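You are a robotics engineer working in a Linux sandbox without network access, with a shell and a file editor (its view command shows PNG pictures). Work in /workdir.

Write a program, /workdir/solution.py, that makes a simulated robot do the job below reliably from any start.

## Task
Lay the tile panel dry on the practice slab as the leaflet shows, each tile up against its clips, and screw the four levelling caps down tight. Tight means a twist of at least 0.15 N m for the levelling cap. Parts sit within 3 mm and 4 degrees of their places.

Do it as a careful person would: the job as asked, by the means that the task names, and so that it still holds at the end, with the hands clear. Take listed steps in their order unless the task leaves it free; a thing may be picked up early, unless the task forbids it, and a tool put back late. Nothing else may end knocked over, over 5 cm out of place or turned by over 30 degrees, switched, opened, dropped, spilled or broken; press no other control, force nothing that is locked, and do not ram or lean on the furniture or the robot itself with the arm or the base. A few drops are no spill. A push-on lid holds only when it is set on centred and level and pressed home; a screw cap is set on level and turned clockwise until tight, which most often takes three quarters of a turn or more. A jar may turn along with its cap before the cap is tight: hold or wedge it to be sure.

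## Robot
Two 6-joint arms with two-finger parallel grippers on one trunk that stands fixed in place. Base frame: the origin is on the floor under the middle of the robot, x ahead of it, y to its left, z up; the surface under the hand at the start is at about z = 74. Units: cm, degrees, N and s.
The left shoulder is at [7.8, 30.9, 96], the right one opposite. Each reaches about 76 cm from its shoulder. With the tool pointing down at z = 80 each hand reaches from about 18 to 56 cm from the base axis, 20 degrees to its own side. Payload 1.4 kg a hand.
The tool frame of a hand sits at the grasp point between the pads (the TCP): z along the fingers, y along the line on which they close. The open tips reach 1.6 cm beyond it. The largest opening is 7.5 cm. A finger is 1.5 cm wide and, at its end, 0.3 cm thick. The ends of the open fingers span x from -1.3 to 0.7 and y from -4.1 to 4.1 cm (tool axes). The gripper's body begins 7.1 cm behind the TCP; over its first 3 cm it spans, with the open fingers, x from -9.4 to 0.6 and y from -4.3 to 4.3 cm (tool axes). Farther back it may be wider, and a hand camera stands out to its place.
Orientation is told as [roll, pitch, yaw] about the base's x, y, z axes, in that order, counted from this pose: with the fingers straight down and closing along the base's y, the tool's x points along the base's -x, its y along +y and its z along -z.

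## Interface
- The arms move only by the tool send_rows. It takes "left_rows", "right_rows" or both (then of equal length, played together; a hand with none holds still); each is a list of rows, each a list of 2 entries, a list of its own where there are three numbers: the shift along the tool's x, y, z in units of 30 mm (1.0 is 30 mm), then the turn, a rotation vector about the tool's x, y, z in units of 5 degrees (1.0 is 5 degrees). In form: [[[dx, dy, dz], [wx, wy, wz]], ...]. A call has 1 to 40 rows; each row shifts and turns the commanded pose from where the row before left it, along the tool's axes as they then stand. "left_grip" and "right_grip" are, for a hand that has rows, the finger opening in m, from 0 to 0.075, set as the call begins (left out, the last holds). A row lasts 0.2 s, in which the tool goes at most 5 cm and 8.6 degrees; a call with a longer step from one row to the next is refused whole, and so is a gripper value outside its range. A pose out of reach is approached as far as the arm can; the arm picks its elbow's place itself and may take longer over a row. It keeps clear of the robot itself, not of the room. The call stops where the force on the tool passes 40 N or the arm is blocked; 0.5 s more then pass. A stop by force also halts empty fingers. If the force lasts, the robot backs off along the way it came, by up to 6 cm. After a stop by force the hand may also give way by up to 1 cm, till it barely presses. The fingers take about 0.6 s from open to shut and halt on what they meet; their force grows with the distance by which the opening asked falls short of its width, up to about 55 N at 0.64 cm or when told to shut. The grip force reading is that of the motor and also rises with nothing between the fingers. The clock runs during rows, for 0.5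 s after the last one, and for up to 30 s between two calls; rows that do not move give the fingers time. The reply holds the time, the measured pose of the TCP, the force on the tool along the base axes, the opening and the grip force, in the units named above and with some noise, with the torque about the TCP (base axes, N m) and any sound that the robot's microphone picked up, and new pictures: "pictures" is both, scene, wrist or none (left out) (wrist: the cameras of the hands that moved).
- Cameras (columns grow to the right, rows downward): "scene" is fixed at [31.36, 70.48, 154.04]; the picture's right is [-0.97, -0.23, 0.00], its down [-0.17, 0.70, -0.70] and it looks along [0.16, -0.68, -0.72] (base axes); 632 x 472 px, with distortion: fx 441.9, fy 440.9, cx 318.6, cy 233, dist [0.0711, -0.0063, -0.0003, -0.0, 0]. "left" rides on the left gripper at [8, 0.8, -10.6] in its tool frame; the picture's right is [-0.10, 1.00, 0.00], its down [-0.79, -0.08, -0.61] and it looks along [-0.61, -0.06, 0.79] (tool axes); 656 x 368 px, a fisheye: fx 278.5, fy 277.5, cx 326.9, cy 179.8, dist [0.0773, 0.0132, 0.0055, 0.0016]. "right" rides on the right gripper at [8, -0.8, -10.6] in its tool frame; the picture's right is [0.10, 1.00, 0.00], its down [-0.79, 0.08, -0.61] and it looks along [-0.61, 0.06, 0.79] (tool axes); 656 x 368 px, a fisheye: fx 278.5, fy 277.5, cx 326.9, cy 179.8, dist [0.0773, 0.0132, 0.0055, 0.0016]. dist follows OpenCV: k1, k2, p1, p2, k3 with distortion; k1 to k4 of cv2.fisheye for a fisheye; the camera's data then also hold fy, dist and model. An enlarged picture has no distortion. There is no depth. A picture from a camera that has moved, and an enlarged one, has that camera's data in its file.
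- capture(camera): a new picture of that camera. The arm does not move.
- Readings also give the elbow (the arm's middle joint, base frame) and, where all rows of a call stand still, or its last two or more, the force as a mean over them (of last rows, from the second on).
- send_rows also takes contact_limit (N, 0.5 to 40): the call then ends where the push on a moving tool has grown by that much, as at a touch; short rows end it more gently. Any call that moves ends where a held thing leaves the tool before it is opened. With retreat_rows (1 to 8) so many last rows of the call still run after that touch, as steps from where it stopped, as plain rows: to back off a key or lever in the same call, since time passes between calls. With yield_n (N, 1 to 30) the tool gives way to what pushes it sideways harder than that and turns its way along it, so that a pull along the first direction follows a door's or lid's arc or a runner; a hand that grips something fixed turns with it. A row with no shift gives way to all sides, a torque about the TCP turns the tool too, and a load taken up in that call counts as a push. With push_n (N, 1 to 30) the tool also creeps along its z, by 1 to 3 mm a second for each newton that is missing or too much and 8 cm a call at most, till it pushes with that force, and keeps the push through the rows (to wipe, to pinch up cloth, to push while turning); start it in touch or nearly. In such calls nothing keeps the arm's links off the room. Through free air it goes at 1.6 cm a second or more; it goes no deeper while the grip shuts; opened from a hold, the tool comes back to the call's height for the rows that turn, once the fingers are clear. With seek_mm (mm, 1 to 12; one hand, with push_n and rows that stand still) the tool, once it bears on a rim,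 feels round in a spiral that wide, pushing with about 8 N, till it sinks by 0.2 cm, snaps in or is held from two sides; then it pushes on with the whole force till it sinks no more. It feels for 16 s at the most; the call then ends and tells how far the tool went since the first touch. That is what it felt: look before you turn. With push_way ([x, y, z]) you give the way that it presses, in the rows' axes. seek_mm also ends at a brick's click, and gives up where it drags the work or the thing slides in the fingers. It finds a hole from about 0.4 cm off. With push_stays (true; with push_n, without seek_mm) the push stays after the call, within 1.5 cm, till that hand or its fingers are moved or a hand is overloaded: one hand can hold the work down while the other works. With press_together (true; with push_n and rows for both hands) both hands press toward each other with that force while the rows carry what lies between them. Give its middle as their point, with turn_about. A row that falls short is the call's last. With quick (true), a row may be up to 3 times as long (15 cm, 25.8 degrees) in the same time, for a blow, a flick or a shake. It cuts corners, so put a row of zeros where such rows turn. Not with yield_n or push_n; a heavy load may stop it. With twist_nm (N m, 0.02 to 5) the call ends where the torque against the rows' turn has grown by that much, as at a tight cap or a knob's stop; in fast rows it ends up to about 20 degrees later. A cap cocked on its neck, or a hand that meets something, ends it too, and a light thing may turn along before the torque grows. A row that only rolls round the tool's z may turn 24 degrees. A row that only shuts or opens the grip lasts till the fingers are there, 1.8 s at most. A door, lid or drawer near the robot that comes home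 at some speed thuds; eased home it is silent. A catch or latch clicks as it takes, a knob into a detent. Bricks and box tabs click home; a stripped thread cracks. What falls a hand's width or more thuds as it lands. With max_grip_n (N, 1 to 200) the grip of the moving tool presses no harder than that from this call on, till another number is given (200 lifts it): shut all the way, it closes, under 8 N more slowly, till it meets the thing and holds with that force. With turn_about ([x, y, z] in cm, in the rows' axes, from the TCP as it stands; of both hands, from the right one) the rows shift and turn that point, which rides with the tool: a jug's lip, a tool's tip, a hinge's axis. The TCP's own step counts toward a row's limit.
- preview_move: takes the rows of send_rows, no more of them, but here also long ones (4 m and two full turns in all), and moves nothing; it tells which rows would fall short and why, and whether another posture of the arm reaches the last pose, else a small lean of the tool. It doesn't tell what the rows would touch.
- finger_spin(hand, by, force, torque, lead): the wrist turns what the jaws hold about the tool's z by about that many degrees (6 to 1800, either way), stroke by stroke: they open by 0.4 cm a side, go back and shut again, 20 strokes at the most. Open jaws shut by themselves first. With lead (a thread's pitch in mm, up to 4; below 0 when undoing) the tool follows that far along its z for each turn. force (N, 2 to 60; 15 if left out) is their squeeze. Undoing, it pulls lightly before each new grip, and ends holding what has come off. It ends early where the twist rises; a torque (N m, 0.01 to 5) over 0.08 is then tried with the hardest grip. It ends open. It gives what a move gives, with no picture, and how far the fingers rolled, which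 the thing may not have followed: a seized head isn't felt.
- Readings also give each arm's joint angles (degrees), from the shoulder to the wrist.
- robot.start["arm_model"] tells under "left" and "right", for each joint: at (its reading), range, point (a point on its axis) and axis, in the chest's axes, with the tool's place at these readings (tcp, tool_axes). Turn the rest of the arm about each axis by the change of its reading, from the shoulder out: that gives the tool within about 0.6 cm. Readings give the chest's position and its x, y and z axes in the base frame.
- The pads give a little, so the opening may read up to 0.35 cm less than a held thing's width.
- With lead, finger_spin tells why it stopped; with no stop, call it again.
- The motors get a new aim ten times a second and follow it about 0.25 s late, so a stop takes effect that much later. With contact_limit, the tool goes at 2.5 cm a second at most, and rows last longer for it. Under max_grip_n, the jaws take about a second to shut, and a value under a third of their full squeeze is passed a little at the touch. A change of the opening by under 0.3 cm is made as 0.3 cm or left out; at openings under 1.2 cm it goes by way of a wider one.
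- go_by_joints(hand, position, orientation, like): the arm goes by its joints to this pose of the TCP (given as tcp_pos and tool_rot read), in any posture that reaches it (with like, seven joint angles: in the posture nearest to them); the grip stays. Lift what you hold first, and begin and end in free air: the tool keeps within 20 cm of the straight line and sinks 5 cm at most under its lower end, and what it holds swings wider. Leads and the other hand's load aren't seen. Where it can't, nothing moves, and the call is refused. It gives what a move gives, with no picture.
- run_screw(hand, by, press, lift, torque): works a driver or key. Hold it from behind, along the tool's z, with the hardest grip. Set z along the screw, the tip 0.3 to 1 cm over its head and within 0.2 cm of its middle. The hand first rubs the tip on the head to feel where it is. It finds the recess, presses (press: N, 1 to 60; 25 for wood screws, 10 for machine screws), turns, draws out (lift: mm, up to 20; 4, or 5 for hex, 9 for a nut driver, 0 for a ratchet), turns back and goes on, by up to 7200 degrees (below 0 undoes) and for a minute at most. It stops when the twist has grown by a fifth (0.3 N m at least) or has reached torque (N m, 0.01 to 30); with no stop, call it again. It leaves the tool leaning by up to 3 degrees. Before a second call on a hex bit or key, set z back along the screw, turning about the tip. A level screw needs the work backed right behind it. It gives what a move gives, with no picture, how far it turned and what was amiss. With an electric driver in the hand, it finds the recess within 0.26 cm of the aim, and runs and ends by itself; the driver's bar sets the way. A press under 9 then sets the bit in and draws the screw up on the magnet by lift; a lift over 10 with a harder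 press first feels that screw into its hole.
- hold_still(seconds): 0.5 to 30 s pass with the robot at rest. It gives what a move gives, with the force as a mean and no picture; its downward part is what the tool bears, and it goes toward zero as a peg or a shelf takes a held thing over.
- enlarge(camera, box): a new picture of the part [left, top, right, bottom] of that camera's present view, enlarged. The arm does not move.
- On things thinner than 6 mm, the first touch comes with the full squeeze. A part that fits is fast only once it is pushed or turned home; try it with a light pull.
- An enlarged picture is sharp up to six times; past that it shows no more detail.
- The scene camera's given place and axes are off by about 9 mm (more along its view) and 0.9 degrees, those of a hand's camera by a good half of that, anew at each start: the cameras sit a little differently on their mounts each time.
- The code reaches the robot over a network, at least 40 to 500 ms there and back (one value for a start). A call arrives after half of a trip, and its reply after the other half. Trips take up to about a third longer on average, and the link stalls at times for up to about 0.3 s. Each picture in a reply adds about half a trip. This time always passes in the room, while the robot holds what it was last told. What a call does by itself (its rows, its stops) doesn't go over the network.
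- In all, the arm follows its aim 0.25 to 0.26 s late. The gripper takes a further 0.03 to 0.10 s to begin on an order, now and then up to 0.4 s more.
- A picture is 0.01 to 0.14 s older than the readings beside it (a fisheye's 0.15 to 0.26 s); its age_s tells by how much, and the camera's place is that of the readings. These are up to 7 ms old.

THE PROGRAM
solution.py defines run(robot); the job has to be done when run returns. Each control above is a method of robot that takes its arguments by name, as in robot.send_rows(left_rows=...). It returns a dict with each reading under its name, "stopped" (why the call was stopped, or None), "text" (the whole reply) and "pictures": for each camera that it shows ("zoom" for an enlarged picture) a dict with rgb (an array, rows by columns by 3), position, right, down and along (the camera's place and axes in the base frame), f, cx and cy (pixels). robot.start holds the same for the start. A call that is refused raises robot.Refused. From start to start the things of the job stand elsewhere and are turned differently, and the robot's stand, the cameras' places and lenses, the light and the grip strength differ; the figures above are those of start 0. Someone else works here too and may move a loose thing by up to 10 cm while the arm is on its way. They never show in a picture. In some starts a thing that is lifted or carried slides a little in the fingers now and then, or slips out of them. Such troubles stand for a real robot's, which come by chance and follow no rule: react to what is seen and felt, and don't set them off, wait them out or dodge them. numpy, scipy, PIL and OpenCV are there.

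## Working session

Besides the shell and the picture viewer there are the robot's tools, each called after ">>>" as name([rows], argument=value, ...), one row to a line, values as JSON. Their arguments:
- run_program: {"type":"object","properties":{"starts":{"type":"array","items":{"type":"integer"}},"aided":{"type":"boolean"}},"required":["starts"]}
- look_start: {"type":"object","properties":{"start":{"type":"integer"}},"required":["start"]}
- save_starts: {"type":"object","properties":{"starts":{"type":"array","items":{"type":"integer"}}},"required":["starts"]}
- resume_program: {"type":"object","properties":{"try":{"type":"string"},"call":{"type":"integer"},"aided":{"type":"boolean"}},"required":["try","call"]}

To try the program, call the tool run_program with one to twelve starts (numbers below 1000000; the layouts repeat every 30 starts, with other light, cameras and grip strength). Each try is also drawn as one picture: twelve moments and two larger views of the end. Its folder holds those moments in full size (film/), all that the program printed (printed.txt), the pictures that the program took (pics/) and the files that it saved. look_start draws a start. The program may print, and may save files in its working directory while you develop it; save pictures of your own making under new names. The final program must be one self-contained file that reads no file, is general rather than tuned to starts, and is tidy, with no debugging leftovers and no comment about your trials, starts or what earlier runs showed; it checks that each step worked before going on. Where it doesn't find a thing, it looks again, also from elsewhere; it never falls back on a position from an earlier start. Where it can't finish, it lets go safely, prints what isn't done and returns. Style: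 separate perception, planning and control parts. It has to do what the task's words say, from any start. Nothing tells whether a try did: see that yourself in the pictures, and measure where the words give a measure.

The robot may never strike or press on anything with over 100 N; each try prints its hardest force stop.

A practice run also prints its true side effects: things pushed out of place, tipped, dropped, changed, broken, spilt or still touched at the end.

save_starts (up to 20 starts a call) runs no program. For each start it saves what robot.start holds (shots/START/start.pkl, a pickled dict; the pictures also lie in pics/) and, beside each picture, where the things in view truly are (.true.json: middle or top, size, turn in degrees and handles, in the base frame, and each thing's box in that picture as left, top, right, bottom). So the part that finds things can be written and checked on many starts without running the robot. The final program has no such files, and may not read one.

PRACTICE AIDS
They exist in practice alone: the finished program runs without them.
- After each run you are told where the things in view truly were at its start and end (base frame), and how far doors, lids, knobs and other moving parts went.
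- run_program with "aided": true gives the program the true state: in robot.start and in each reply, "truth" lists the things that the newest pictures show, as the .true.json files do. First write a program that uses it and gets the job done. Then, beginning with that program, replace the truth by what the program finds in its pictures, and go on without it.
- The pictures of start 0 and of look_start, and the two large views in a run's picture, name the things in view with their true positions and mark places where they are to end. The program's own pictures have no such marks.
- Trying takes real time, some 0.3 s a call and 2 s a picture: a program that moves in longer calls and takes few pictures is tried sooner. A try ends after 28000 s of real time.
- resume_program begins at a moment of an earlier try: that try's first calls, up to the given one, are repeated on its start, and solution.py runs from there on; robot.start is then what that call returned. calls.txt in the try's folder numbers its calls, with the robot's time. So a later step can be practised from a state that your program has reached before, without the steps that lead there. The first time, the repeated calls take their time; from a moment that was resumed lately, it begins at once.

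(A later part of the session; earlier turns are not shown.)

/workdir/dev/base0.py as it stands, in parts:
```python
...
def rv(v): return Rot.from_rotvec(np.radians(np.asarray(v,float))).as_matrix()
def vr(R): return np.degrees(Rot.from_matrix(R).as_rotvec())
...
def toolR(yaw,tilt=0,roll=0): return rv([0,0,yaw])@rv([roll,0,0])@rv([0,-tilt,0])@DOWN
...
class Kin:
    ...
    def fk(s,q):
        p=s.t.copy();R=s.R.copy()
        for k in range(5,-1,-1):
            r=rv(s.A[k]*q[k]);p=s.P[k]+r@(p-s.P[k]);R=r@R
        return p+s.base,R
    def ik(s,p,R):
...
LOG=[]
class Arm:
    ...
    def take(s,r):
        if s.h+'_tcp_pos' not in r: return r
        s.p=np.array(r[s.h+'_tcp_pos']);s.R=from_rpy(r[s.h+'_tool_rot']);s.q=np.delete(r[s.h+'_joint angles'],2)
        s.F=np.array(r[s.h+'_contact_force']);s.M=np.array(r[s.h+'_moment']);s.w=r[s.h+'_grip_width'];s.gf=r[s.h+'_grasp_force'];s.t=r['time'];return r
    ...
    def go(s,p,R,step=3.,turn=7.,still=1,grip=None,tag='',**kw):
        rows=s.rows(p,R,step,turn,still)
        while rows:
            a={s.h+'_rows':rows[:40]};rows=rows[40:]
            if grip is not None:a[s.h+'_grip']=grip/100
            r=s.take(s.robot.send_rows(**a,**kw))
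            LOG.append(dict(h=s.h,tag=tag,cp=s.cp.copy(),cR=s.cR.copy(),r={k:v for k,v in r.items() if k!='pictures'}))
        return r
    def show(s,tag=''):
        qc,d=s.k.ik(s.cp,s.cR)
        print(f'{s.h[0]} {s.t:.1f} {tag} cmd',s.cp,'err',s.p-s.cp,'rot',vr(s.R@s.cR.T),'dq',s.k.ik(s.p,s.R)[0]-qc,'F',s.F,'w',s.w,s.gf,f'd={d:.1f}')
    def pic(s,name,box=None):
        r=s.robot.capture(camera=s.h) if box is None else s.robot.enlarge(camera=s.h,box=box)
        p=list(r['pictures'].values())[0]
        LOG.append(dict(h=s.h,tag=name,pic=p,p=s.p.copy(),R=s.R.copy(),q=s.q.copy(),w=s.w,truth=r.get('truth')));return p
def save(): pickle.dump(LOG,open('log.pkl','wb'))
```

View /workdir/dev/view/m.png

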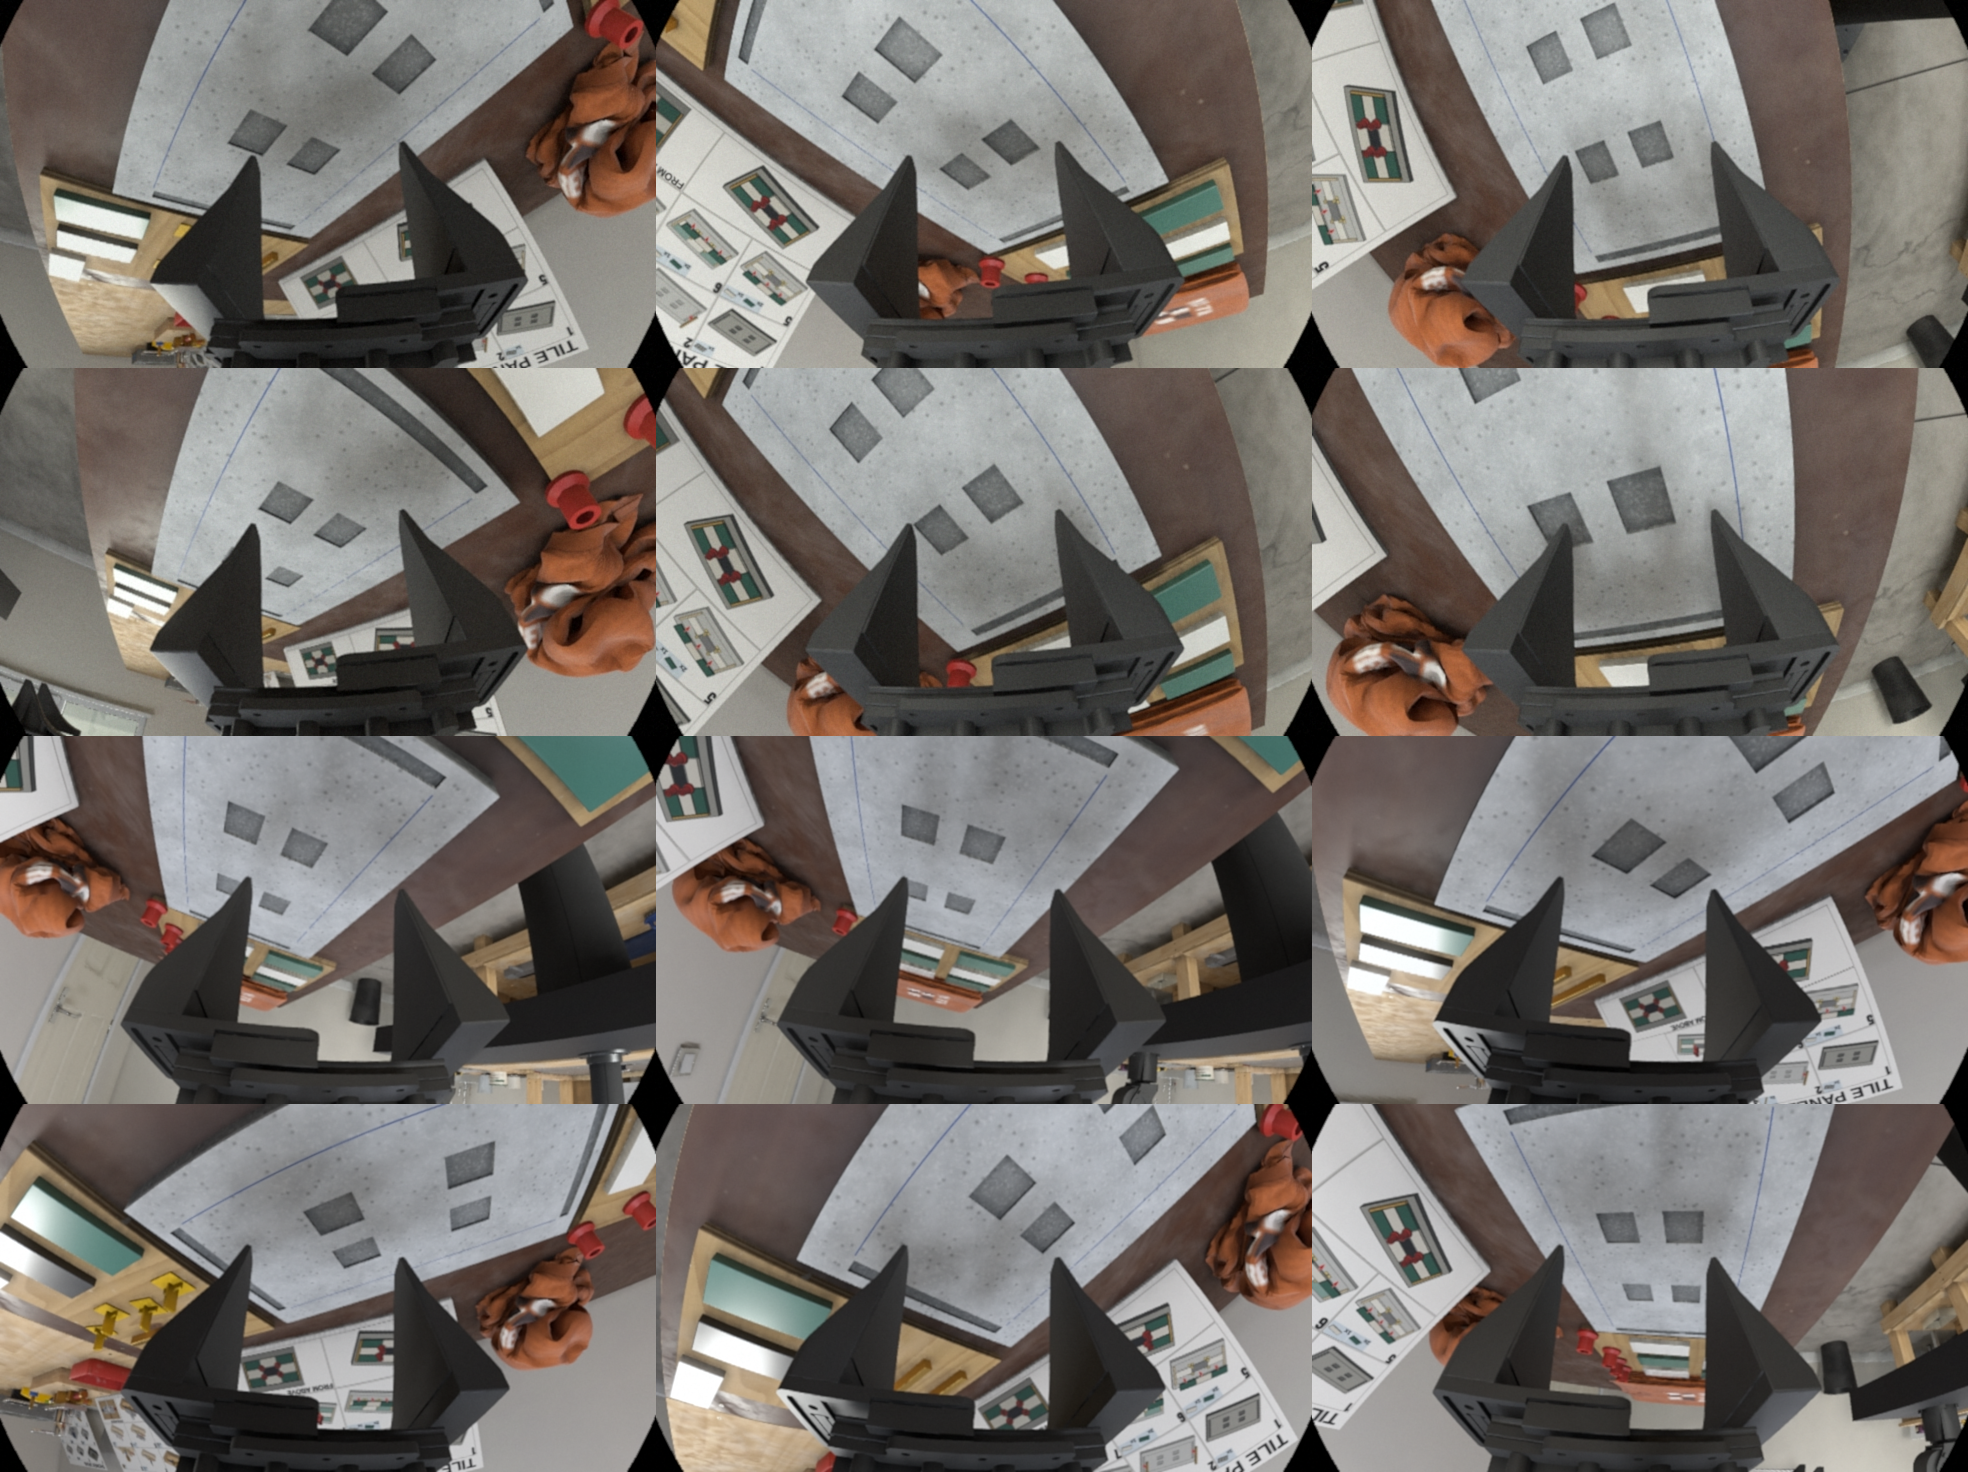

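```bash
cd /workdir; cat > dev/src/10_geometry.py <<'E'
# =============================================================================
# Geometry: poses are 4 x 4 matrices, lengths are in cm, angles in degrees
# =============================================================================

X_AXIS, Y_AXIS, UP = np.eye(3)
FINGERS_DOWN = np.diag([-1.0, 1.0, -1.0])


def unit(v):
    v = np.asarray(v, float)
    return v / np.maximum(np.linalg.norm(v, axis=-1, keepdims=True), 1e-12)


def norm(v):
    return float(np.linalg.norm(v))


def turn(vector):
    """Rotation matrix of a rotation vector."""
    return cv2.Rodrigues(np.radians(np.asarray(vector, float)))[0]


def turn_vector(rotation):
    return np.degrees(Rotation.from_matrix(rotation).as_rotvec())


def pose(position=(0, 0, 0), rotation=None):
    result = np.eye(4)
    result[:3, 3] = position
    if rotation is not None:
        result[:3, :3] = rotation
    return result


def flat_pose(position, yaw=0.0):
    return pose(position, turn(UP * yaw))


def inverse(p):
    return pose(-p[:3, :3].T @ p[:3, 3], p[:3, :3].T)


def apply(p, points):
    return np.asarray(points, float) @ p[:3, :3].T + p[:3, 3]


def shifted(p, shift):
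    return pose(p[:3, 3] + shift, p[:3, :3])


def turned_about(p, vector, centre):
    rotation = turn(vector)
    return pose(centre + rotation @ (p[:3, 3] - centre), rotation @ p[:3, :3])


def moved(p, twist):
    """The pose shifted by twist[:3] and turned about its origin by twist[3:], in outer axes."""
    return pose(p[:3, 3] + twist[:3], turn(twist[3:]) @ p[:3, :3])


def twist_between(a, b):
    """The twist that moves pose a to pose b."""
    return np.r_[b[:3, 3] - a[:3, 3], turn_vector(b[:3, :3] @ a[:3, :3].T)]


def yaw_of(p):
    return float(np.degrees(np.arctan2(p[1, 0], p[0, 0])))


def lean_of(p):
    return float(np.degrees(np.arccos(np.clip(p[2, 2], -1, 1))))


def wrap(angle, period=360.0):
    return (angle + period / 2) % period - period / 2


def tool_rotation(yaw, tilt=0.0, roll=0.0):
    """Fingers down, tilted forward about their closing line, rolled sideways, then yawed."""
    return turn(UP * yaw) @ turn(X_AXIS * roll) @ turn(Y_AXIS * -tilt) @ FINGERS_DOWN


class Solid:
    """A convex solid: its corners, its face planes and the edges between its faces."""

    def __init__(self, corners):
        self.corners = np.asarray(corners, float)
        hull = ConvexHull(self.corners)
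        self.planes = np.unique(hull.equations.round(6), axis=0)
        self.edges = []
        for i, neighbours in enumerate(hull.neighbors):
            for k, j in enumerate(neighbours):
                one, other = hull.equations[i, :3], hull.equations[j, :3]
                if i < j and one @ other < 0.9995:
                    a, b = self.corners[np.delete(hull.simplices[i], k)]
                    self.edges.append((a, b, one, other))

    def crossed(self, starts, ends, margin=0.0):
        """Which of the straight stretches pass through the solid, grown by the margin."""
        at_start = starts @ self.planes[:, :3].T + self.planes[:, 3] - margin
        at_end = ends @ self.planes[:, :3].T + self.planes[:, 3] - margin
        change = at_end - at_start
        change = np.where(np.abs(change) < 1e-9, 1e-9, change)
        share = -at_start / change
        enter = np.where(change < 0, share, 0.0).max(axis=-1).clip(0, None)
        leave = np.where(change > 0, share, 1.0).min(axis=-1).clip(None, 1)
        return enter < leave

    def distance(self, points):
        """How far points lie outside the solid, along its face normals."""
        return (points @ self.planes[:, :3].T + self.planes[:, 3]).max(axis=-1)


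def box_corners(half_x, half_y, low, high, centre=(0.0, 0.0)):
    return [(centre[0] + i * half_x, centre[1] + j * half_y, z)
            for i in (-1, 1) for j in (-1, 1) for z in (low, high)]


def ring(radius, z, count=24):
    angles = np.arange(count) * 2 * np.pi / count
    return [(radius * np.cos(a), radius * np.sin(a), z) for a in angles]
E
cat > dev/src/00_head.py <<'E'
"""Lays a dry tile panel on the practice slab and screws its levelling caps tight."""

import itertools

import cv2
import numpy as np
from scipy import ndimage
from scipy.spatial import ConvexHull
from scipy.spatial.transform import Rotation
E
cat > dev/eng0.py <<'E'
import pickle,sys,time,json,glob
exec(open('/workdir/dev/src/00_head.py').read());exec(open('/workdir/dev/src/10_geometry.py').read())
np.set_printoptions(precision=3,suppress=True,linewidth=170)
class View:
    def __init__(s,p):
        s.rgb=p['rgb'];s.f=np.array([p['f'],p.get('fy',p['f'])]);s.c=np.array([p['cx'],p['cy']]);s.model=p.get('model');s.dist=p.get('dist')
        R=np.c_[p['right'],p['down'],p['along']];u,_,v=np.linalg.svd(R);s.read=pose(p['position'],u@v)
        s.img=cv2.GaussianBlur(s.rgb.astype(np.float32),(0,0),0.6);s.h,s.w=s.rgb.shape[:2]
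    def project(s,P):
        if s.model=='fisheye':
            r=np.hypot(P[...,0],P[...,1]);t=np.arctan2(r,P[...,2]);t2=t*t;k=s.dist
            xy=P[...,:2]*(t*(1+t2*(k[0]+t2*(k[1]+t2*(k[2]+t2*k[3]))))/np.maximum(r,1e-9))[...,None]
        else:
            xy=P[...,:2]/np.maximum(P[...,2:],1e-3)
            if s.model:
                k=s.dist;x,y=xy[...,0],xy[...,1];r2=np.minimum(x*x+y*y,3);g=1+r2*(k[0]+r2*(k[1]+r2*k[4]))
                xy=np.stack([x*g+2*k[2]*x*y+k[3]*(r2+2*x*x),y*g+k[2]*(r2+2*y*y)+2*k[3]*x*y],-1)
        return xy*s.f+s.c
    def at(s,uv,img=None):
        img=s.img if img is None else img
        sh=uv.shape[:-1];m=uv.reshape(sh[0],-1,2).astype(np.float32)
        o=cv2.remap(img,m,None,cv2.INTER_LINEAR,borderMode=cv2.BORDER_REPLICATE)
        return o.reshape(sh+img.shape[2:])
def rect(cx,cy,hx,hy,sign,name):
    # returns (a,b,bright normal,name)
    return [((cx+i*hx,cy-hy,0),(cx+i*hx,cy+hy,0),(i*sign,0,0),name+('xo' if i*cx>0 else 'xi' if cx else 'x')) for i in(-1,1)]+[((cx-hx,cy+j*hy,0),(cx+hx,cy+j*hy,0),(0,j*sign,0),name+('yo' if j*cy>0 else 'yi' if cy else 'y')) for j in(-1,1)]
def slab_edges(G):
    E=rect(0,0,G['sx'],G['sy'],-1,'s')
    for i in(-1,1):
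        for j in(-1,1): E+=rect(i*(G['pxo']+G['pxi'])/2,j*(G['pyo']+G['pyi'])/2,(G['pxo']-G['pxi'])/2,(G['pyo']-G['pyi'])/2,1,'p')
        E+=rect(0,i*(G['gyo']+G['gyi'])/2,G['gx'],(G['gyo']-G['gyi'])/2,1,'g')
    return E
def samples(E,sp=0.3):
    P=[];T=[];B=[];N=[]
    for a,b,n,nm in E:
        a=np.array(a,float);b=np.array(b,float);L=norm(b-a);k=max(2,int((L-0.3)/sp))
        for t in np.linspace(0.2/L,1-0.2/L,k):P.append(a+t*(b-a));T.append((b-a)/L);B.append(n);N.append(nm)
    return np.array(P),np.array(T),np.array(B,float),np.array(N)
def geom(v,T,P,D,B,free):
    Pc=apply(T,P);uv=v.project(Pc);e=1e-3
    Jp=np.stack([(v.project(Pc+e*a)-uv)/e for a in np.eye(3)],-1)
    t=unit(np.einsum('nij,nj->ni',Jp,D@T[:3,:3].T));n=np.c_[-t[:,1],t[:,0]]
    g=np.einsum('ni,nij->nj',n,Jp);sb=np.einsum('ni,ni->n',g,B@T[:3,:3].T);n*=np.sign(sb)[:,None];g*=np.sign(sb)[:,None]
    ok=(uv[:,0]>4)&(uv[:,0]<v.w-5)&(uv[:,1]>4)&(uv[:,1]<v.h-5)&(Pc[:,2]>0.35*np.linalg.norm(Pc,axis=1))
    if free is not None: ok&=v.at(uv[:,None],free)[:,0]>0.99
    return Pc,uv,t,n,g,np.abs(sb),ok,Jp
def fit_slab(v,T,S,free,coarse=True):
    P,D,B,N=S
    gray=v.img.mean(2)
    if coarse:
        rng=np.random.default_rng(0)
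        sig=np.array([.6,.6,.6,3,3,3.])
        for bl,sc in ((5,1),(3.5,.5),(2,.25),(1.2,.1)):
            Pc,uv,t,n,g,sb,ok,Jp=geom(v,T,P[::3],D[::3],B[::3],free)
            gb=cv2.GaussianBlur(gray,(0,0),bl);G=np.dstack([cv2.Sobel(gb,cv2.CV_32F,1,0),cv2.Sobel(gb,cv2.CV_32F,0,1)])/8*bl
            if free is not None:G*=free[...,None]
            c=np.array([0,0,13.]);J=np.concatenate([Jp,np.cross((Pc-c)[:,None,:],Jp)*np.pi/180],-1)[ok]
            X=rng.normal(size=(3000,6))*sig*sc;X[0]=0
            U=uv[ok][:,None]+np.einsum('nij,kj->nki',J,X)
            sc_=np.tanh(np.einsum('nki,ni->nk',v.at(U,G),n[ok])/10).sum(0)
            x=X[np.argsort(-sc_)[:3]].mean(0);T=shifted(turned_about(T,x[3:],c),x[:3])
    for L in (6,4,3,2,2):
        Pc,uv,t,n,g,sb,ok,Jp=geom(v,T,P,D,B,free)
        d=np.arange(-L-1,L+1.01,.5)
        pr=sum(v.at(uv[:,None]+n[:,None]*d[None,:,None]+t[:,None]*k,gray) for k in(-1,0,1))/3
        gr=pr[:,2:]-pr[:,:-2];dd=d[1:-1]
        i=np.argmax(gr[:,1:-1],1)+1;r=np.arange(len(i));a,b,c_=gr[r,i-1],gr[r,i],gr[r,i+1]
        off=dd[i]+0.5*np.clip(0.5*(a-c_)/np.minimum(a-2*b+c_,-1e-6),-.5,.5);ok&=(b>5)&(b>=a)&(b>=c_)
        c=np.array([0,0,13.]);J=np.c_[g,np.cross(Pc-c,g)*np.pi/180];x=np.zeros(6)
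        for it in range(5):
            res=off-J@x;w=ok/(1+(res/(L/6))**2)**1
            H=J.T@(J*w[:,None])+np.eye(6)*1e-2;x=np.linalg.solve(H,J.T@(w*off))
        T=shifted(turned_about(T,x[3:],c),x[:3])
    res=off-J@x
    return T,dict(res=res,ok=ok&(np.abs(res)<1),sb=sb,uv=uv,J=J,H=H,vis=geom(v,T,P,D,B,free)[6])
E
cat > dev/t_slab.py <<'E'
exec(open('dev/eng0.py').read())
G=dict(sx=11.5,sy=17.45,pxo=4.22,pxi=1.13,pyo=7.02,pyi=3.33,gx=7.93,gyo=16.48,gyi=15.4)
SL={2:(55,-6),4:(50,-1),11:(45,4),15:(55,4)}
D=[]
for s,xy in SL.items():
    L=pickle.load(open(f'runs/005_start{s}/log.pkl','rb'))
    for h in('left','right'):
        E=[e for e in L if e.get('tag') in('cal','back') and e['h']==h]
        mx=np.percentile([e['pic']['rgb'].mean(2) for e in E],70,axis=0)
        free=cv2.erode((mx>85).astype(np.float32),np.ones((9,9)))
        for e in E:
            v=View(e['pic']);T=inverse(v.read)@pose((*xy,76.0))
            D.append(dict(s=s,h=h,v=v,free=free,T=T,e=e))
for it in range(4):
    S=samples(slab_edges(G));names=list(G)
    Hh=np.zeros((9,9));bb=np.zeros(9)
    for d in D:
        d['T'],o=fit_slab(d['v'],d['T'],S,d['free'],it<2);d['o']=o;ok=o['ok']
        d['q']=ok.sum()/max(1,o['vis'].sum())
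        if d['q']<0.7: continue
        sg=np.sign((S[0]*S[2]).sum(1))
        K=np.stack([(S[3]==n)*sg*o['sb'] for n in names],1)[ok];J=o['J'][ok];r=o['res'][ok]
        Pm=lambda M:M-J@np.linalg.solve(J.T@J,J.T@M)
        K2=Pm(K);Hh+=K2.T@K2;bb+=K2.T@Pm(r)
    c=np.array([n in('pyo','pyi') for n in names])*1.
    x=np.linalg.solve(Hh+1e9*np.outer(c,c),bb)
    for n,dx in zip(names,x):G[n]+=dx
    print({k:round(float(v),3) for k,v in G.items()},np.mean([d['q']>0.7 for d in D]),np.median([d['o']['res'][d['o']['ok']].std() for d in D]))
pickle.dump([dict(s=d['s'],h=d['h'],T=d['T'],H=d['o']['H'],qual=d['q'],read=d['v'].read,p=d['e']['p'],R=d['e']['R'],q=d['e']['q'],tag=d['e']['tag']) for d in D],open('dev/cal.pkl','wb'))
E
time python3 dev/t_slab.py
```

```text
{'sx': 11.527, 'sy': 17.537, 'pxo': 4.23, 'pxi': 1.127, 'pyo': 7.022, 'pyi': 3.328, 'gx': 7.916, 'gyo': 16.512, 'gyi': 15.445} 1.0 0.19484225451973586
{'sx': 11.528, 'sy': 17.539, 'pxo': 4.231, 'pxi': 1.127, 'pyo': 7.022, 'pyi': 3.328, 'gx': 7.916, 'gyo': 16.514, 'gyi': 15.446} 1.0 0.1537435715149046
{'sx': 11.528, 'sy': 17.54, 'pxo': 4.231, 'pxi': 1.127, 'pyo': 7.022, 'pyi': 3.328, 'gx': 7.916, 'gyo': 16.514, 'gyi': 15.447} 1.0 0.15302931423482818
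{'sx': 11.528, 'sy': 17.539, 'pxo': 4.231, 'pxi': 1.127, 'pyo': 7.022, 'pyi': 3.328, 'gx': 7.916, 'gyo': 16.514, 'gyi': 15.447} 1.0 0.1539607360237636
real	1m20.391s
user	1m18.255s
sys	0m3.277s
```

```bash
cd /workdir; cat > dev/t_cal.py <<'E'
exec(open('dev/eng0.py').read())
exec(open('dev/base0.py').read())
from scipy.optimize import least_squares
D=pickle.load(open('dev/cal.pkl','rb'))
SL={2:(55,-6),4:(50,-1),11:(45,4),15:(55,4)}
def frames(k,q):
    R=np.eye(3);t=k.base.copy();out=[]
    for j in range(6):
        out.append((R@k.P[j]+t,R@k.A[j]));r=rv(k.A[j]*q[j]);t=t+R@(k.P[j]-r@k.P[j]);R=R@r
    return out,R@k.t+t,R@k.R
def torques(k,q):
    F,p,R=frames(k,q)
    ms=[(1,1.5,(F[1][0]+F[2][0])/2),(2,1.0,(F[2][0]+F[3][0])/2),(3,0.45,(F[3][0]+F[4][0])/2),(4,.4,F[4][0]),(5,0.8,p-R@[4.4,0,10])]
    return np.array([sum(F[j][1]@np.cross(c-F[j][0],[0,0,-9.81*m])/100 for i,m,c in ms if i>=j) for j in range(6)])
for s in SL:
  L=pickle.load(open(f'runs/005_start{s}/log.pkl','rb'))
  for h in('left','right'):
    k=Kin(h);d=[e for e in D if e['s']==s and e['h']==h]
    cmds=[];last=None
    for e in L:
        if 'cp' in e and e['h']==h:last=e
        if e.get('tag') in('cal','back') and e['h']==h: cmds.append(k.ik(last['cp'],last['cR'])[0])
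    Q=np.array([k.ik(e['p'],e['R'])[0] for e in d]);dq=np.array(cmds)-Q
    tau=np.array([torques(k,q) for q in Q])
    S=pose((*SL[s],76.0))
    def model(x,i):
        q=Q[i]+x[:6]+tau[i]*x[12:18]+np.tanh(dq[i]/0.3)*x[18:24]
        p,R=k.fk(q);Mt=inverse(pose(*k.fk(Q[i])))@d[i]['read']
        return pose(p,R)@moved(Mt,x[6:12])
    def res(x):
        o=[]
        for i,e in enumerate(d):
            Ct=shifted(S,[0,0,x[24]])@inverse(e['T']);Cm=model(x,i)
            o.append(twist_between(Cm@pose((0,0,15)),Ct@pose((0,0,15)))/[.03,.03,.03,.08,.08,.08])
        return np.r_[np.ravel(o),x/sig]
    raw=np.array([twist_between(e['read']@pose((0,0,13)),S@inverse(e['T'])@pose((0,0,13))) for e in d])
    print(s,h,'raw mean',raw.mean(0),'std',raw.std(0))
    for name,sig in dict(off=[3]*6+[.5]*3+[1]*3+[1e-4]*12+[.5],sag=[3]*6+[.5]*3+[1]*3+[1]*6+[1e-4]*6+[.5],all=[3]*6+[.5]*3+[1]*3+[1]*6+[.5]*6+[.5]).items():
        sig=np.array(sig);r=least_squares(res,np.zeros(25),x_scale=sig)
        e=r.fun[:-25].reshape(-1,6)*[.03,.03,.03,.08,.08,.08]
        print('  ',name,'rms',e.std(0))
    x=r.x;print('     off',x[:6],'cam',x[6:12],'\n     sag',x[12:18],'back',x[18:24],'z',x[24].round(2))
print(tau.mean(0),tau.std(0))
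E
time python3 dev/t_cal.py
```

```text
2 left raw mean [-0.12  1.64 -1.28  0.02  4.85  1.37] std [0.34 0.31 0.27 0.29 0.14 0.37]
   off rms [0.15 0.19 0.15 0.24 0.19 0.21]
   sag rms [0.1  0.17 0.09 0.25 0.28 0.21]
   all rms [0.08 0.11 0.04 0.22 0.26 0.04]
     off [-2.42  5.93 -6.    2.33 -3.07 -0.57] cam [ 0.58  0.25  1.05 -0.31 -0.41 -0.26] 
     sag [ 0.   -0.18  0.71  0.47  0.94 -0.  ] back [-0.24 -0.1   0.04 -0.02 -0.13 -0.13] z -1.99
2 right raw mean [ 0.13  0.25 -0.05  0.41 -2.11  3.44] std [0.32 0.36 0.16 0.49 1.   0.3 ]
   off rms [0.13 0.14 0.14 0.11 0.26 0.23]
   sag rms [0.11 0.13 0.06 0.15 0.29 0.22]
   all rms [0.09 0.09 0.05 0.15 0.26 0.1 ]
     off [ 0.58 -6.33  4.09 -1.6  -0.18 -2.45] cam [-0.61 -0.08 -0.29  0.59  0.09 -0.66] 
     sag [ 0.    0.25 -0.37  0.54  0.35 -0.  ] back [-0.22 -0.07 -0.04 -0.1  -0.07 -0.13] z 2.08
4 left raw mean [ 0.24 -0.78 -1.62 -0.24 -1.66 -2.04] std [0.44 0.62 0.15 0.45 0.65 0.26]
   off rms [0.09 0.12 0.11 0.12 0.11 0.19]
   sag rms [0.08 0.12 0.06 0.13 0.12 0.19]
   all rms [0.06 0.08 0.05 0.13 0.1  0.09]
     off [ 0.4  -4.25  3.87 -0.14  0.12 -1.45] cam [-0.74 -0.35  1.3  -0.29  0.52  0.29] 
     sag [-0.    0.16 -0.59  0.97  0.14  0.  ] back [-0.19 -0.03  0.   -0.04 -0.08 -0.12] z 2.01
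4 right raw mean [-0.18 -0.12 -0.44 -2.14 -0.17  1.65] std [0.16 0.37 0.1  0.39 0.36 0.16]
   off rms [0.08 0.13 0.1  0.15 0.15 0.16]
   sag rms [0.07 0.12 0.09 0.14 0.14 0.15]
   all rms [0.06 0.06 0.07 0.11 0.08 0.09]
     off [ 0.49  1.7  -3.32 -0.51  1.85 -1.09] cam [ 0.32  0.02 -0.28 -0.05  0.56 -0.4 ] 
     sag [-0.   -0.04  0.58  0.2  -0.21  0.  ] back [-0.22 -0.08  0.01 -0.02 -0.1  -0.13] z -0.4
11 left raw mean [ 0.13  0.1  -0.65  2.37 -0.52  1.22] std [0.13 0.15 0.07 0.31 0.54 0.38]
   off rms [0.09 0.14 0.08 0.19 0.3  0.29]
   sag rms [0.08 0.11 0.06 0.16 0.21 0.29]
   all rms [0.03 0.04 0.04 0.08 0.12 0.13]
     off [ 0.48  1.36 -2.22 -0.18  1.99  1.8 ] cam [ 0.08 -0.08  0.18 -0.68 -0.11  0.07] 
     sag [ 0.   -0.05  0.38  0.5  -0.43 -0.  ] back [-0.24 -0.07  0.02 -0.1  -0.18 -0.25] z -0.06
11 right raw mean [ 0.17  0.15  0.   -1.33 -1.68  3.52] std [0.13 0.16 0.11 0.49 0.48 0.38]
   off rms [0.08 0.09 0.07 0.16 0.16 0.26]
   sag rms [0.08 0.09 0.06 0.11 0.15 0.26]
   all rms [0.03 0.03 0.03 0.06 0.06 0.09]
     off [ 0.72  0.14  0.26 -0.72  1.73 -2.94] cam [-0.19  0.08 -0.2  -0.3  -0.44 -0.31] 
     sag [-0.   -0.   -0.02  0.51  1.11  0.  ] back [-0.24 -0.07  0.   -0.03 -0.14 -0.2 ] z 0.13
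15 left raw mean [ 0.07  0.52 -0.54  2.33  1.97 -2.86] std [0.13 0.18 0.1  0.4  0.66 0.22]
   off rms [0.13 0.11 0.13 0.17 0.17 0.19]
   sag rms [0.1  0.12 0.08 0.15 0.22 0.2 ]
   all rms [0.07 0.06 0.04 0.12 0.16 0.1 ]
     off [-0.23  6.22 -4.13  1.    0.66 -2.91] cam [-0.09  0.    0.42 -0.24  0.2   0.45] 
     sag [-0.   -0.21  0.35  0.59  0.68 -0.  ] back [-0.22 -0.14 -0.08 -0.09 -0.1  -0.15] z -1.96
15 right raw mean [ 0.43 -0.11 -0.49 -2.1  -0.67  4.23] std [0.14 0.27 0.09 0.76 0.64 0.33]
   off rms [0.1  0.13 0.08 0.12 0.16 0.23]
   sag rms [0.1  0.13 0.07 0.11 0.16 0.23]
   all rms [0.05 0.04 0.04 0.07 0.09 0.05]
     off [ 0.15  3.21 -1.75 -0.33  1.15 -4.11] cam [-0.15 -0.02  0.5  -0.38 -0.75 -0.48] 
     sag [ 0.   -0.11  0.18  0.4   0.08 -0.  ] back [-0.23 -0.09 -0.03 -0.06 -0.14 -0.11] z -0.99
[ 0.   12.74  5.66  0.43 -0.   -0.  ] [0.   0.52 0.1  0.12 0.09 0.  ]
real	0m20.080s
user	0m20.034s
sys	0m0.146s
```

```bash
cd /workdir; python3 - <<'E'
src=open('dev/t_cal.py').read()
src=src[:src.index('for s in SL:')]+'''
for s in SL:
  L=pickle.load(open(f'runs/005_start{s}/log.pkl','rb'));A={}
  for h in('left','right'):
    k=Kin(h);d=[e for e in D if e['s']==s and e['h']==h]
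    cmds=[];last=None
    for e in L:
        if 'cp' in e and e['h']==h:last=e
        if e.get('tag') in('cal','back') and e['h']==h: cmds.append(k.ik(last['cp'],last['cR'])[0])
    Q=np.array([k.ik(e['p'],e['R'])[0] for e in d]);dq=np.array(cmds)-Q
    tau=np.array([torques(k,q) for q in Q]);Mt=[inverse(pose(*k.fk(Q[i])))@d[i]['read'] for i in range(len(d))]
    A[h]=(k,d,Q,dq,tau,Mt)
  W=np.array([.03,.03,.03,.08,.08,.08])
  def res(X):
    o=[];S=flat_pose((SL[s][0]+X[48],SL[s][1]+X[49],76+X[50]),X[51])
    for x,(k,d,Q,dq,tau,Mt) in zip((X[:24],X[24:48]),A.values()):
        for i,e in enumerate(d):
            q=Q[i]+x[:6]+tau[i]*x[12:18]+np.tanh(dq[i]/0.3)*x[18:24]
            Cm=pose(*k.fk(q))@moved(Mt[i],x[6:12]);Ct=S@inverse(e['T'])
            o.append(twist_between(Cm@pose((0,0,15)),Ct@pose((0,0,15)))/W)
    return np.r_[np.ravel(o),X/sig]
  for name,sig in dict(nosag=[2]*6+[.4]*3+[.5]*3+[1e-4]*6+[.3]*6,all=[2]*6+[.4]*3+[.5]*3+[.3]*6+[.3]*6).items():
    sig=np.array(sig*2+[3,3,.3,5]);r=least_squares(res,np.zeros(52),x_scale=sig)
    e=r.fun[:-52].reshape(2,-1,6)*W
    print(s,name,'rms',e[0].std(0),e[1].std(0),'slab',r.x[48:])
  for x in (r.x[:24],r.x[24:48]):print('     off',x[:6].round(1),'cam',x[6:12],'sag',x[12:18],'back',x[18:24])
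'''
open('dev/t_cal2.py','w').write(src)
E
time python3 dev/t_cal2.py
```

```text
2 nosag rms [0.03 0.04 0.05 0.1  0.05 0.05] [0.04 0.03 0.05 0.08 0.09 0.1 ] slab [0.15 1.62 0.3  2.34]
2 all rms [0.03 0.03 0.04 0.06 0.04 0.04] [0.04 0.03 0.04 0.08 0.08 0.1 ] slab [0.16 1.61 0.22 2.32]
     off [-3.5  1.  -1.4  4.  -2.8  0.7] cam [ 0.53  0.35  0.47 -0.24 -0.39 -0.18] sag [-0.   -0.03  0.15  0.03  0.74 -0.  ] back [-0.23 -0.11 -0.03 -0.05 -0.13 -0.14]
     off [ 2.  -0.5 -0.3 -2.9 -0.3 -3.8] cam [-0.58  0.06 -0.03  0.55  0.13 -0.27] sag [0.   0.03 0.09 0.33 0.1  0.  ] back [-0.24 -0.06 -0.03 -0.08 -0.12 -0.15]
4 nosag rms [0.04 0.04 0.06 0.06 0.06 0.09] [0.04 0.05 0.08 0.14 0.09 0.09] slab [ 0.16 -0.94  0.24 -1.2 ]
4 all rms [0.04 0.04 0.05 0.05 0.04 0.09] [0.03 0.04 0.07 0.12 0.07 0.09] slab [ 0.13 -1.1   0.42 -1.27]
     off [ 1.3  0.3  0.4 -1.4  0.1 -1.9] cam [-0.75 -0.41  1.49 -0.27  0.57  0.23] sag [-0.   -0.   -0.2   0.73 -0.1   0.  ] back [-0.21 -0.04 -0.   -0.03 -0.08 -0.12]
     off [-0.6 -1.3 -1.2  0.   1.9 -1.2] cam [ 0.33  0.07 -0.33 -0.04  0.5  -0.15] sag [-0.    0.07  0.41  0.22  0.16  0.  ] back [-0.21 -0.07  0.02 -0.02 -0.1  -0.13]
11 nosag rms [0.04 0.04 0.04 0.14 0.18 0.13] [0.04 0.03 0.03 0.09 0.09 0.11] slab [-0.21  0.16  0.19  0.27]
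11 all rms [0.03 0.03 0.04 0.1  0.11 0.13] [0.03 0.03 0.03 0.07 0.06 0.1 ] slab [-0.13  0.12  0.19  0.19]
     off [ 0.4  0.2 -1.1  0.1  2.   1.8] cam [ 0.1  -0.09  0.25 -0.68 -0.17 -0.04] sag [-0.    0.    0.24  0.64  0.01  0.  ] back [-0.23 -0.07  0.01 -0.11 -0.16 -0.25]
     off [ 0.9  0.1  0.2 -0.7  1.7 -3. ] cam [-0.2   0.11 -0.26 -0.29 -0.41 -0.2 ] sag [-0.   -0.   -0.    0.43  0.71 -0.  ] back [-0.24 -0.07  0.   -0.03 -0.14 -0.2 ]
15 nosag rms [0.05 0.05 0.04 0.1  0.12 0.1 ] [0.04 0.03 0.04 0.09 0.1  0.05] slab [-0.8   0.37  0.12  0.56]
15 all rms [0.05 0.05 0.04 0.09 0.1  0.1 ] [0.04 0.03 0.04 0.08 0.09 0.05] slab [-0.71  0.37 -0.14  0.59]
     off [-0.2  1.1 -0.4  2.   0.7 -2.6] cam [-0.06 -0.07  0.06 -0.31  0.13  0.23] sag [ 0.   -0.03  0.06  0.28  0.58 -0.  ] back [-0.23 -0.1  -0.03 -0.11 -0.13 -0.16]
     off [ 0.8  0.9 -0.6  0.2  1.2 -4.3] cam [-0.15  0.02  0.29 -0.35 -0.77 -0.25] sag [-0.   -0.03  0.15  0.21  0.09 -0.  ] back [-0.22 -0.09 -0.03 -0.07 -0.14 -0.11]
real	0m17.895s
user	0m22.618s
sys	0m0.141s
```

```bash
cd /workdir
cat > dev/exp/e3.py <<'E'
def jq(a):
    # least squares of joint readings and tcp reading
    q=a.q.astype(float);p,R=a.k.fk(q);J=np.stack([np.r_[a.k.fk(q+d*.01)[0]-p,vr(a.k.fk(q+d*.01)[1]@R.T)]/.01 for d in np.eye(6)],1)
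    W=np.array([1/.006]*3+[1/.03]*3);r=np.r_[a.p-p,vr(a.R@R.T)]*W;J=J*W[:,None]
    return q+np.linalg.solve(J.T@J+np.eye(6)/.03**2,J.T@r)
def goj(a,c,n=1,still=0,tag=''):
    rows=[];c0=a.c
    for i in range(n):
        p,R=a.k.fk(c0+(c-c0)*(i+1)/n);rows+=a.rows(p,R,4.9,8.5)
    rows+=[[[0,0,0],[0,0,0]]]*still
    r=a.take(a.robot.send_rows(**{a.h+'_rows':rows}));a.c=c.copy();a.m=jq(a)
    LOG.append(dict(tag=tag,c=c.copy(),m=a.m.copy(),F=a.F,M=a.M,n=n,t=a.t,p=a.p,stopped=r['stopped']))
def run(robot):
    a=Arm(robot,'right')
    a.go((45,-20,92),toolR(0,10))
    for P,R in (((50,-10,84),toolR(20,15)),((52,-8,84),toolR(-80,0))):
        a.go(P,R);a.c=a.k.ik(a.cp,a.cR)[0]
        S=np.array([1,1,-1,1,1,1.])
        for sg,step in ((1,.06),(-1,.15)):
            goj(a,a.c+sg*S*np.array([1.5,4,4,3,2.2,2.2]),n=4,tag='pre')
            for i in range(12): goj(a,a.c+sg*S*step,tag='step')
        c0=a.c.copy()
        for n in (1,1,1,4,4,4):
            goj(a,c0+S*np.array([1.5,4.6,4,3,2.2,2.2]),n=2,tag='back');goj(a,c0,n=n,tag='rep')
    a.go((40,-25,92),toolR(0,0))
    r=robot.preview_move(right_rows=[[[0,0,0],[0,0,0]]]);print(r['text'])
    for dx in (10,12,13):
        r=robot.preview_move(right_rows=[[[-dx/3,0,0],[0,0,0]]]);print(a.k.ik(a.cp+[dx,0,0],a.cR)[1],r['text'][:400])
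    r=a.take(robot.go_by_joints(hand='right',position=[40,-25,92],orientation=[0,0,0]));a.show('byjoints')
    r=a.take(robot.go_by_joints(hand='right',position=[40,-25,92],orientation=[0,0,0]));a.show('byjoints')
    a.go(a.cp,a.cR);a.show('zero')
    for x in (49,50,50.5,51,51.5):
        r=a.go((x,-30,90),toolR(0,0));a.show('far');print(r['stopped'],a.q)
    a.go((35,-8,92),toolR(90,0),grip=3);a.show()
    l=Arm(robot,'left')
    l.go((35,20,96),toolR(-60,20))
    l.go((29,1,98),toolR(-50,60),still=2)
    a.go((40,-12,92),toolR(30,0),grip=3);a.show()
    l.pic('side');l.pic('sidez',[200,40,460,300])
    save()
E
cat dev/base0.py dev/exp/e3.py > solution.py
```

```text
(no output)
```

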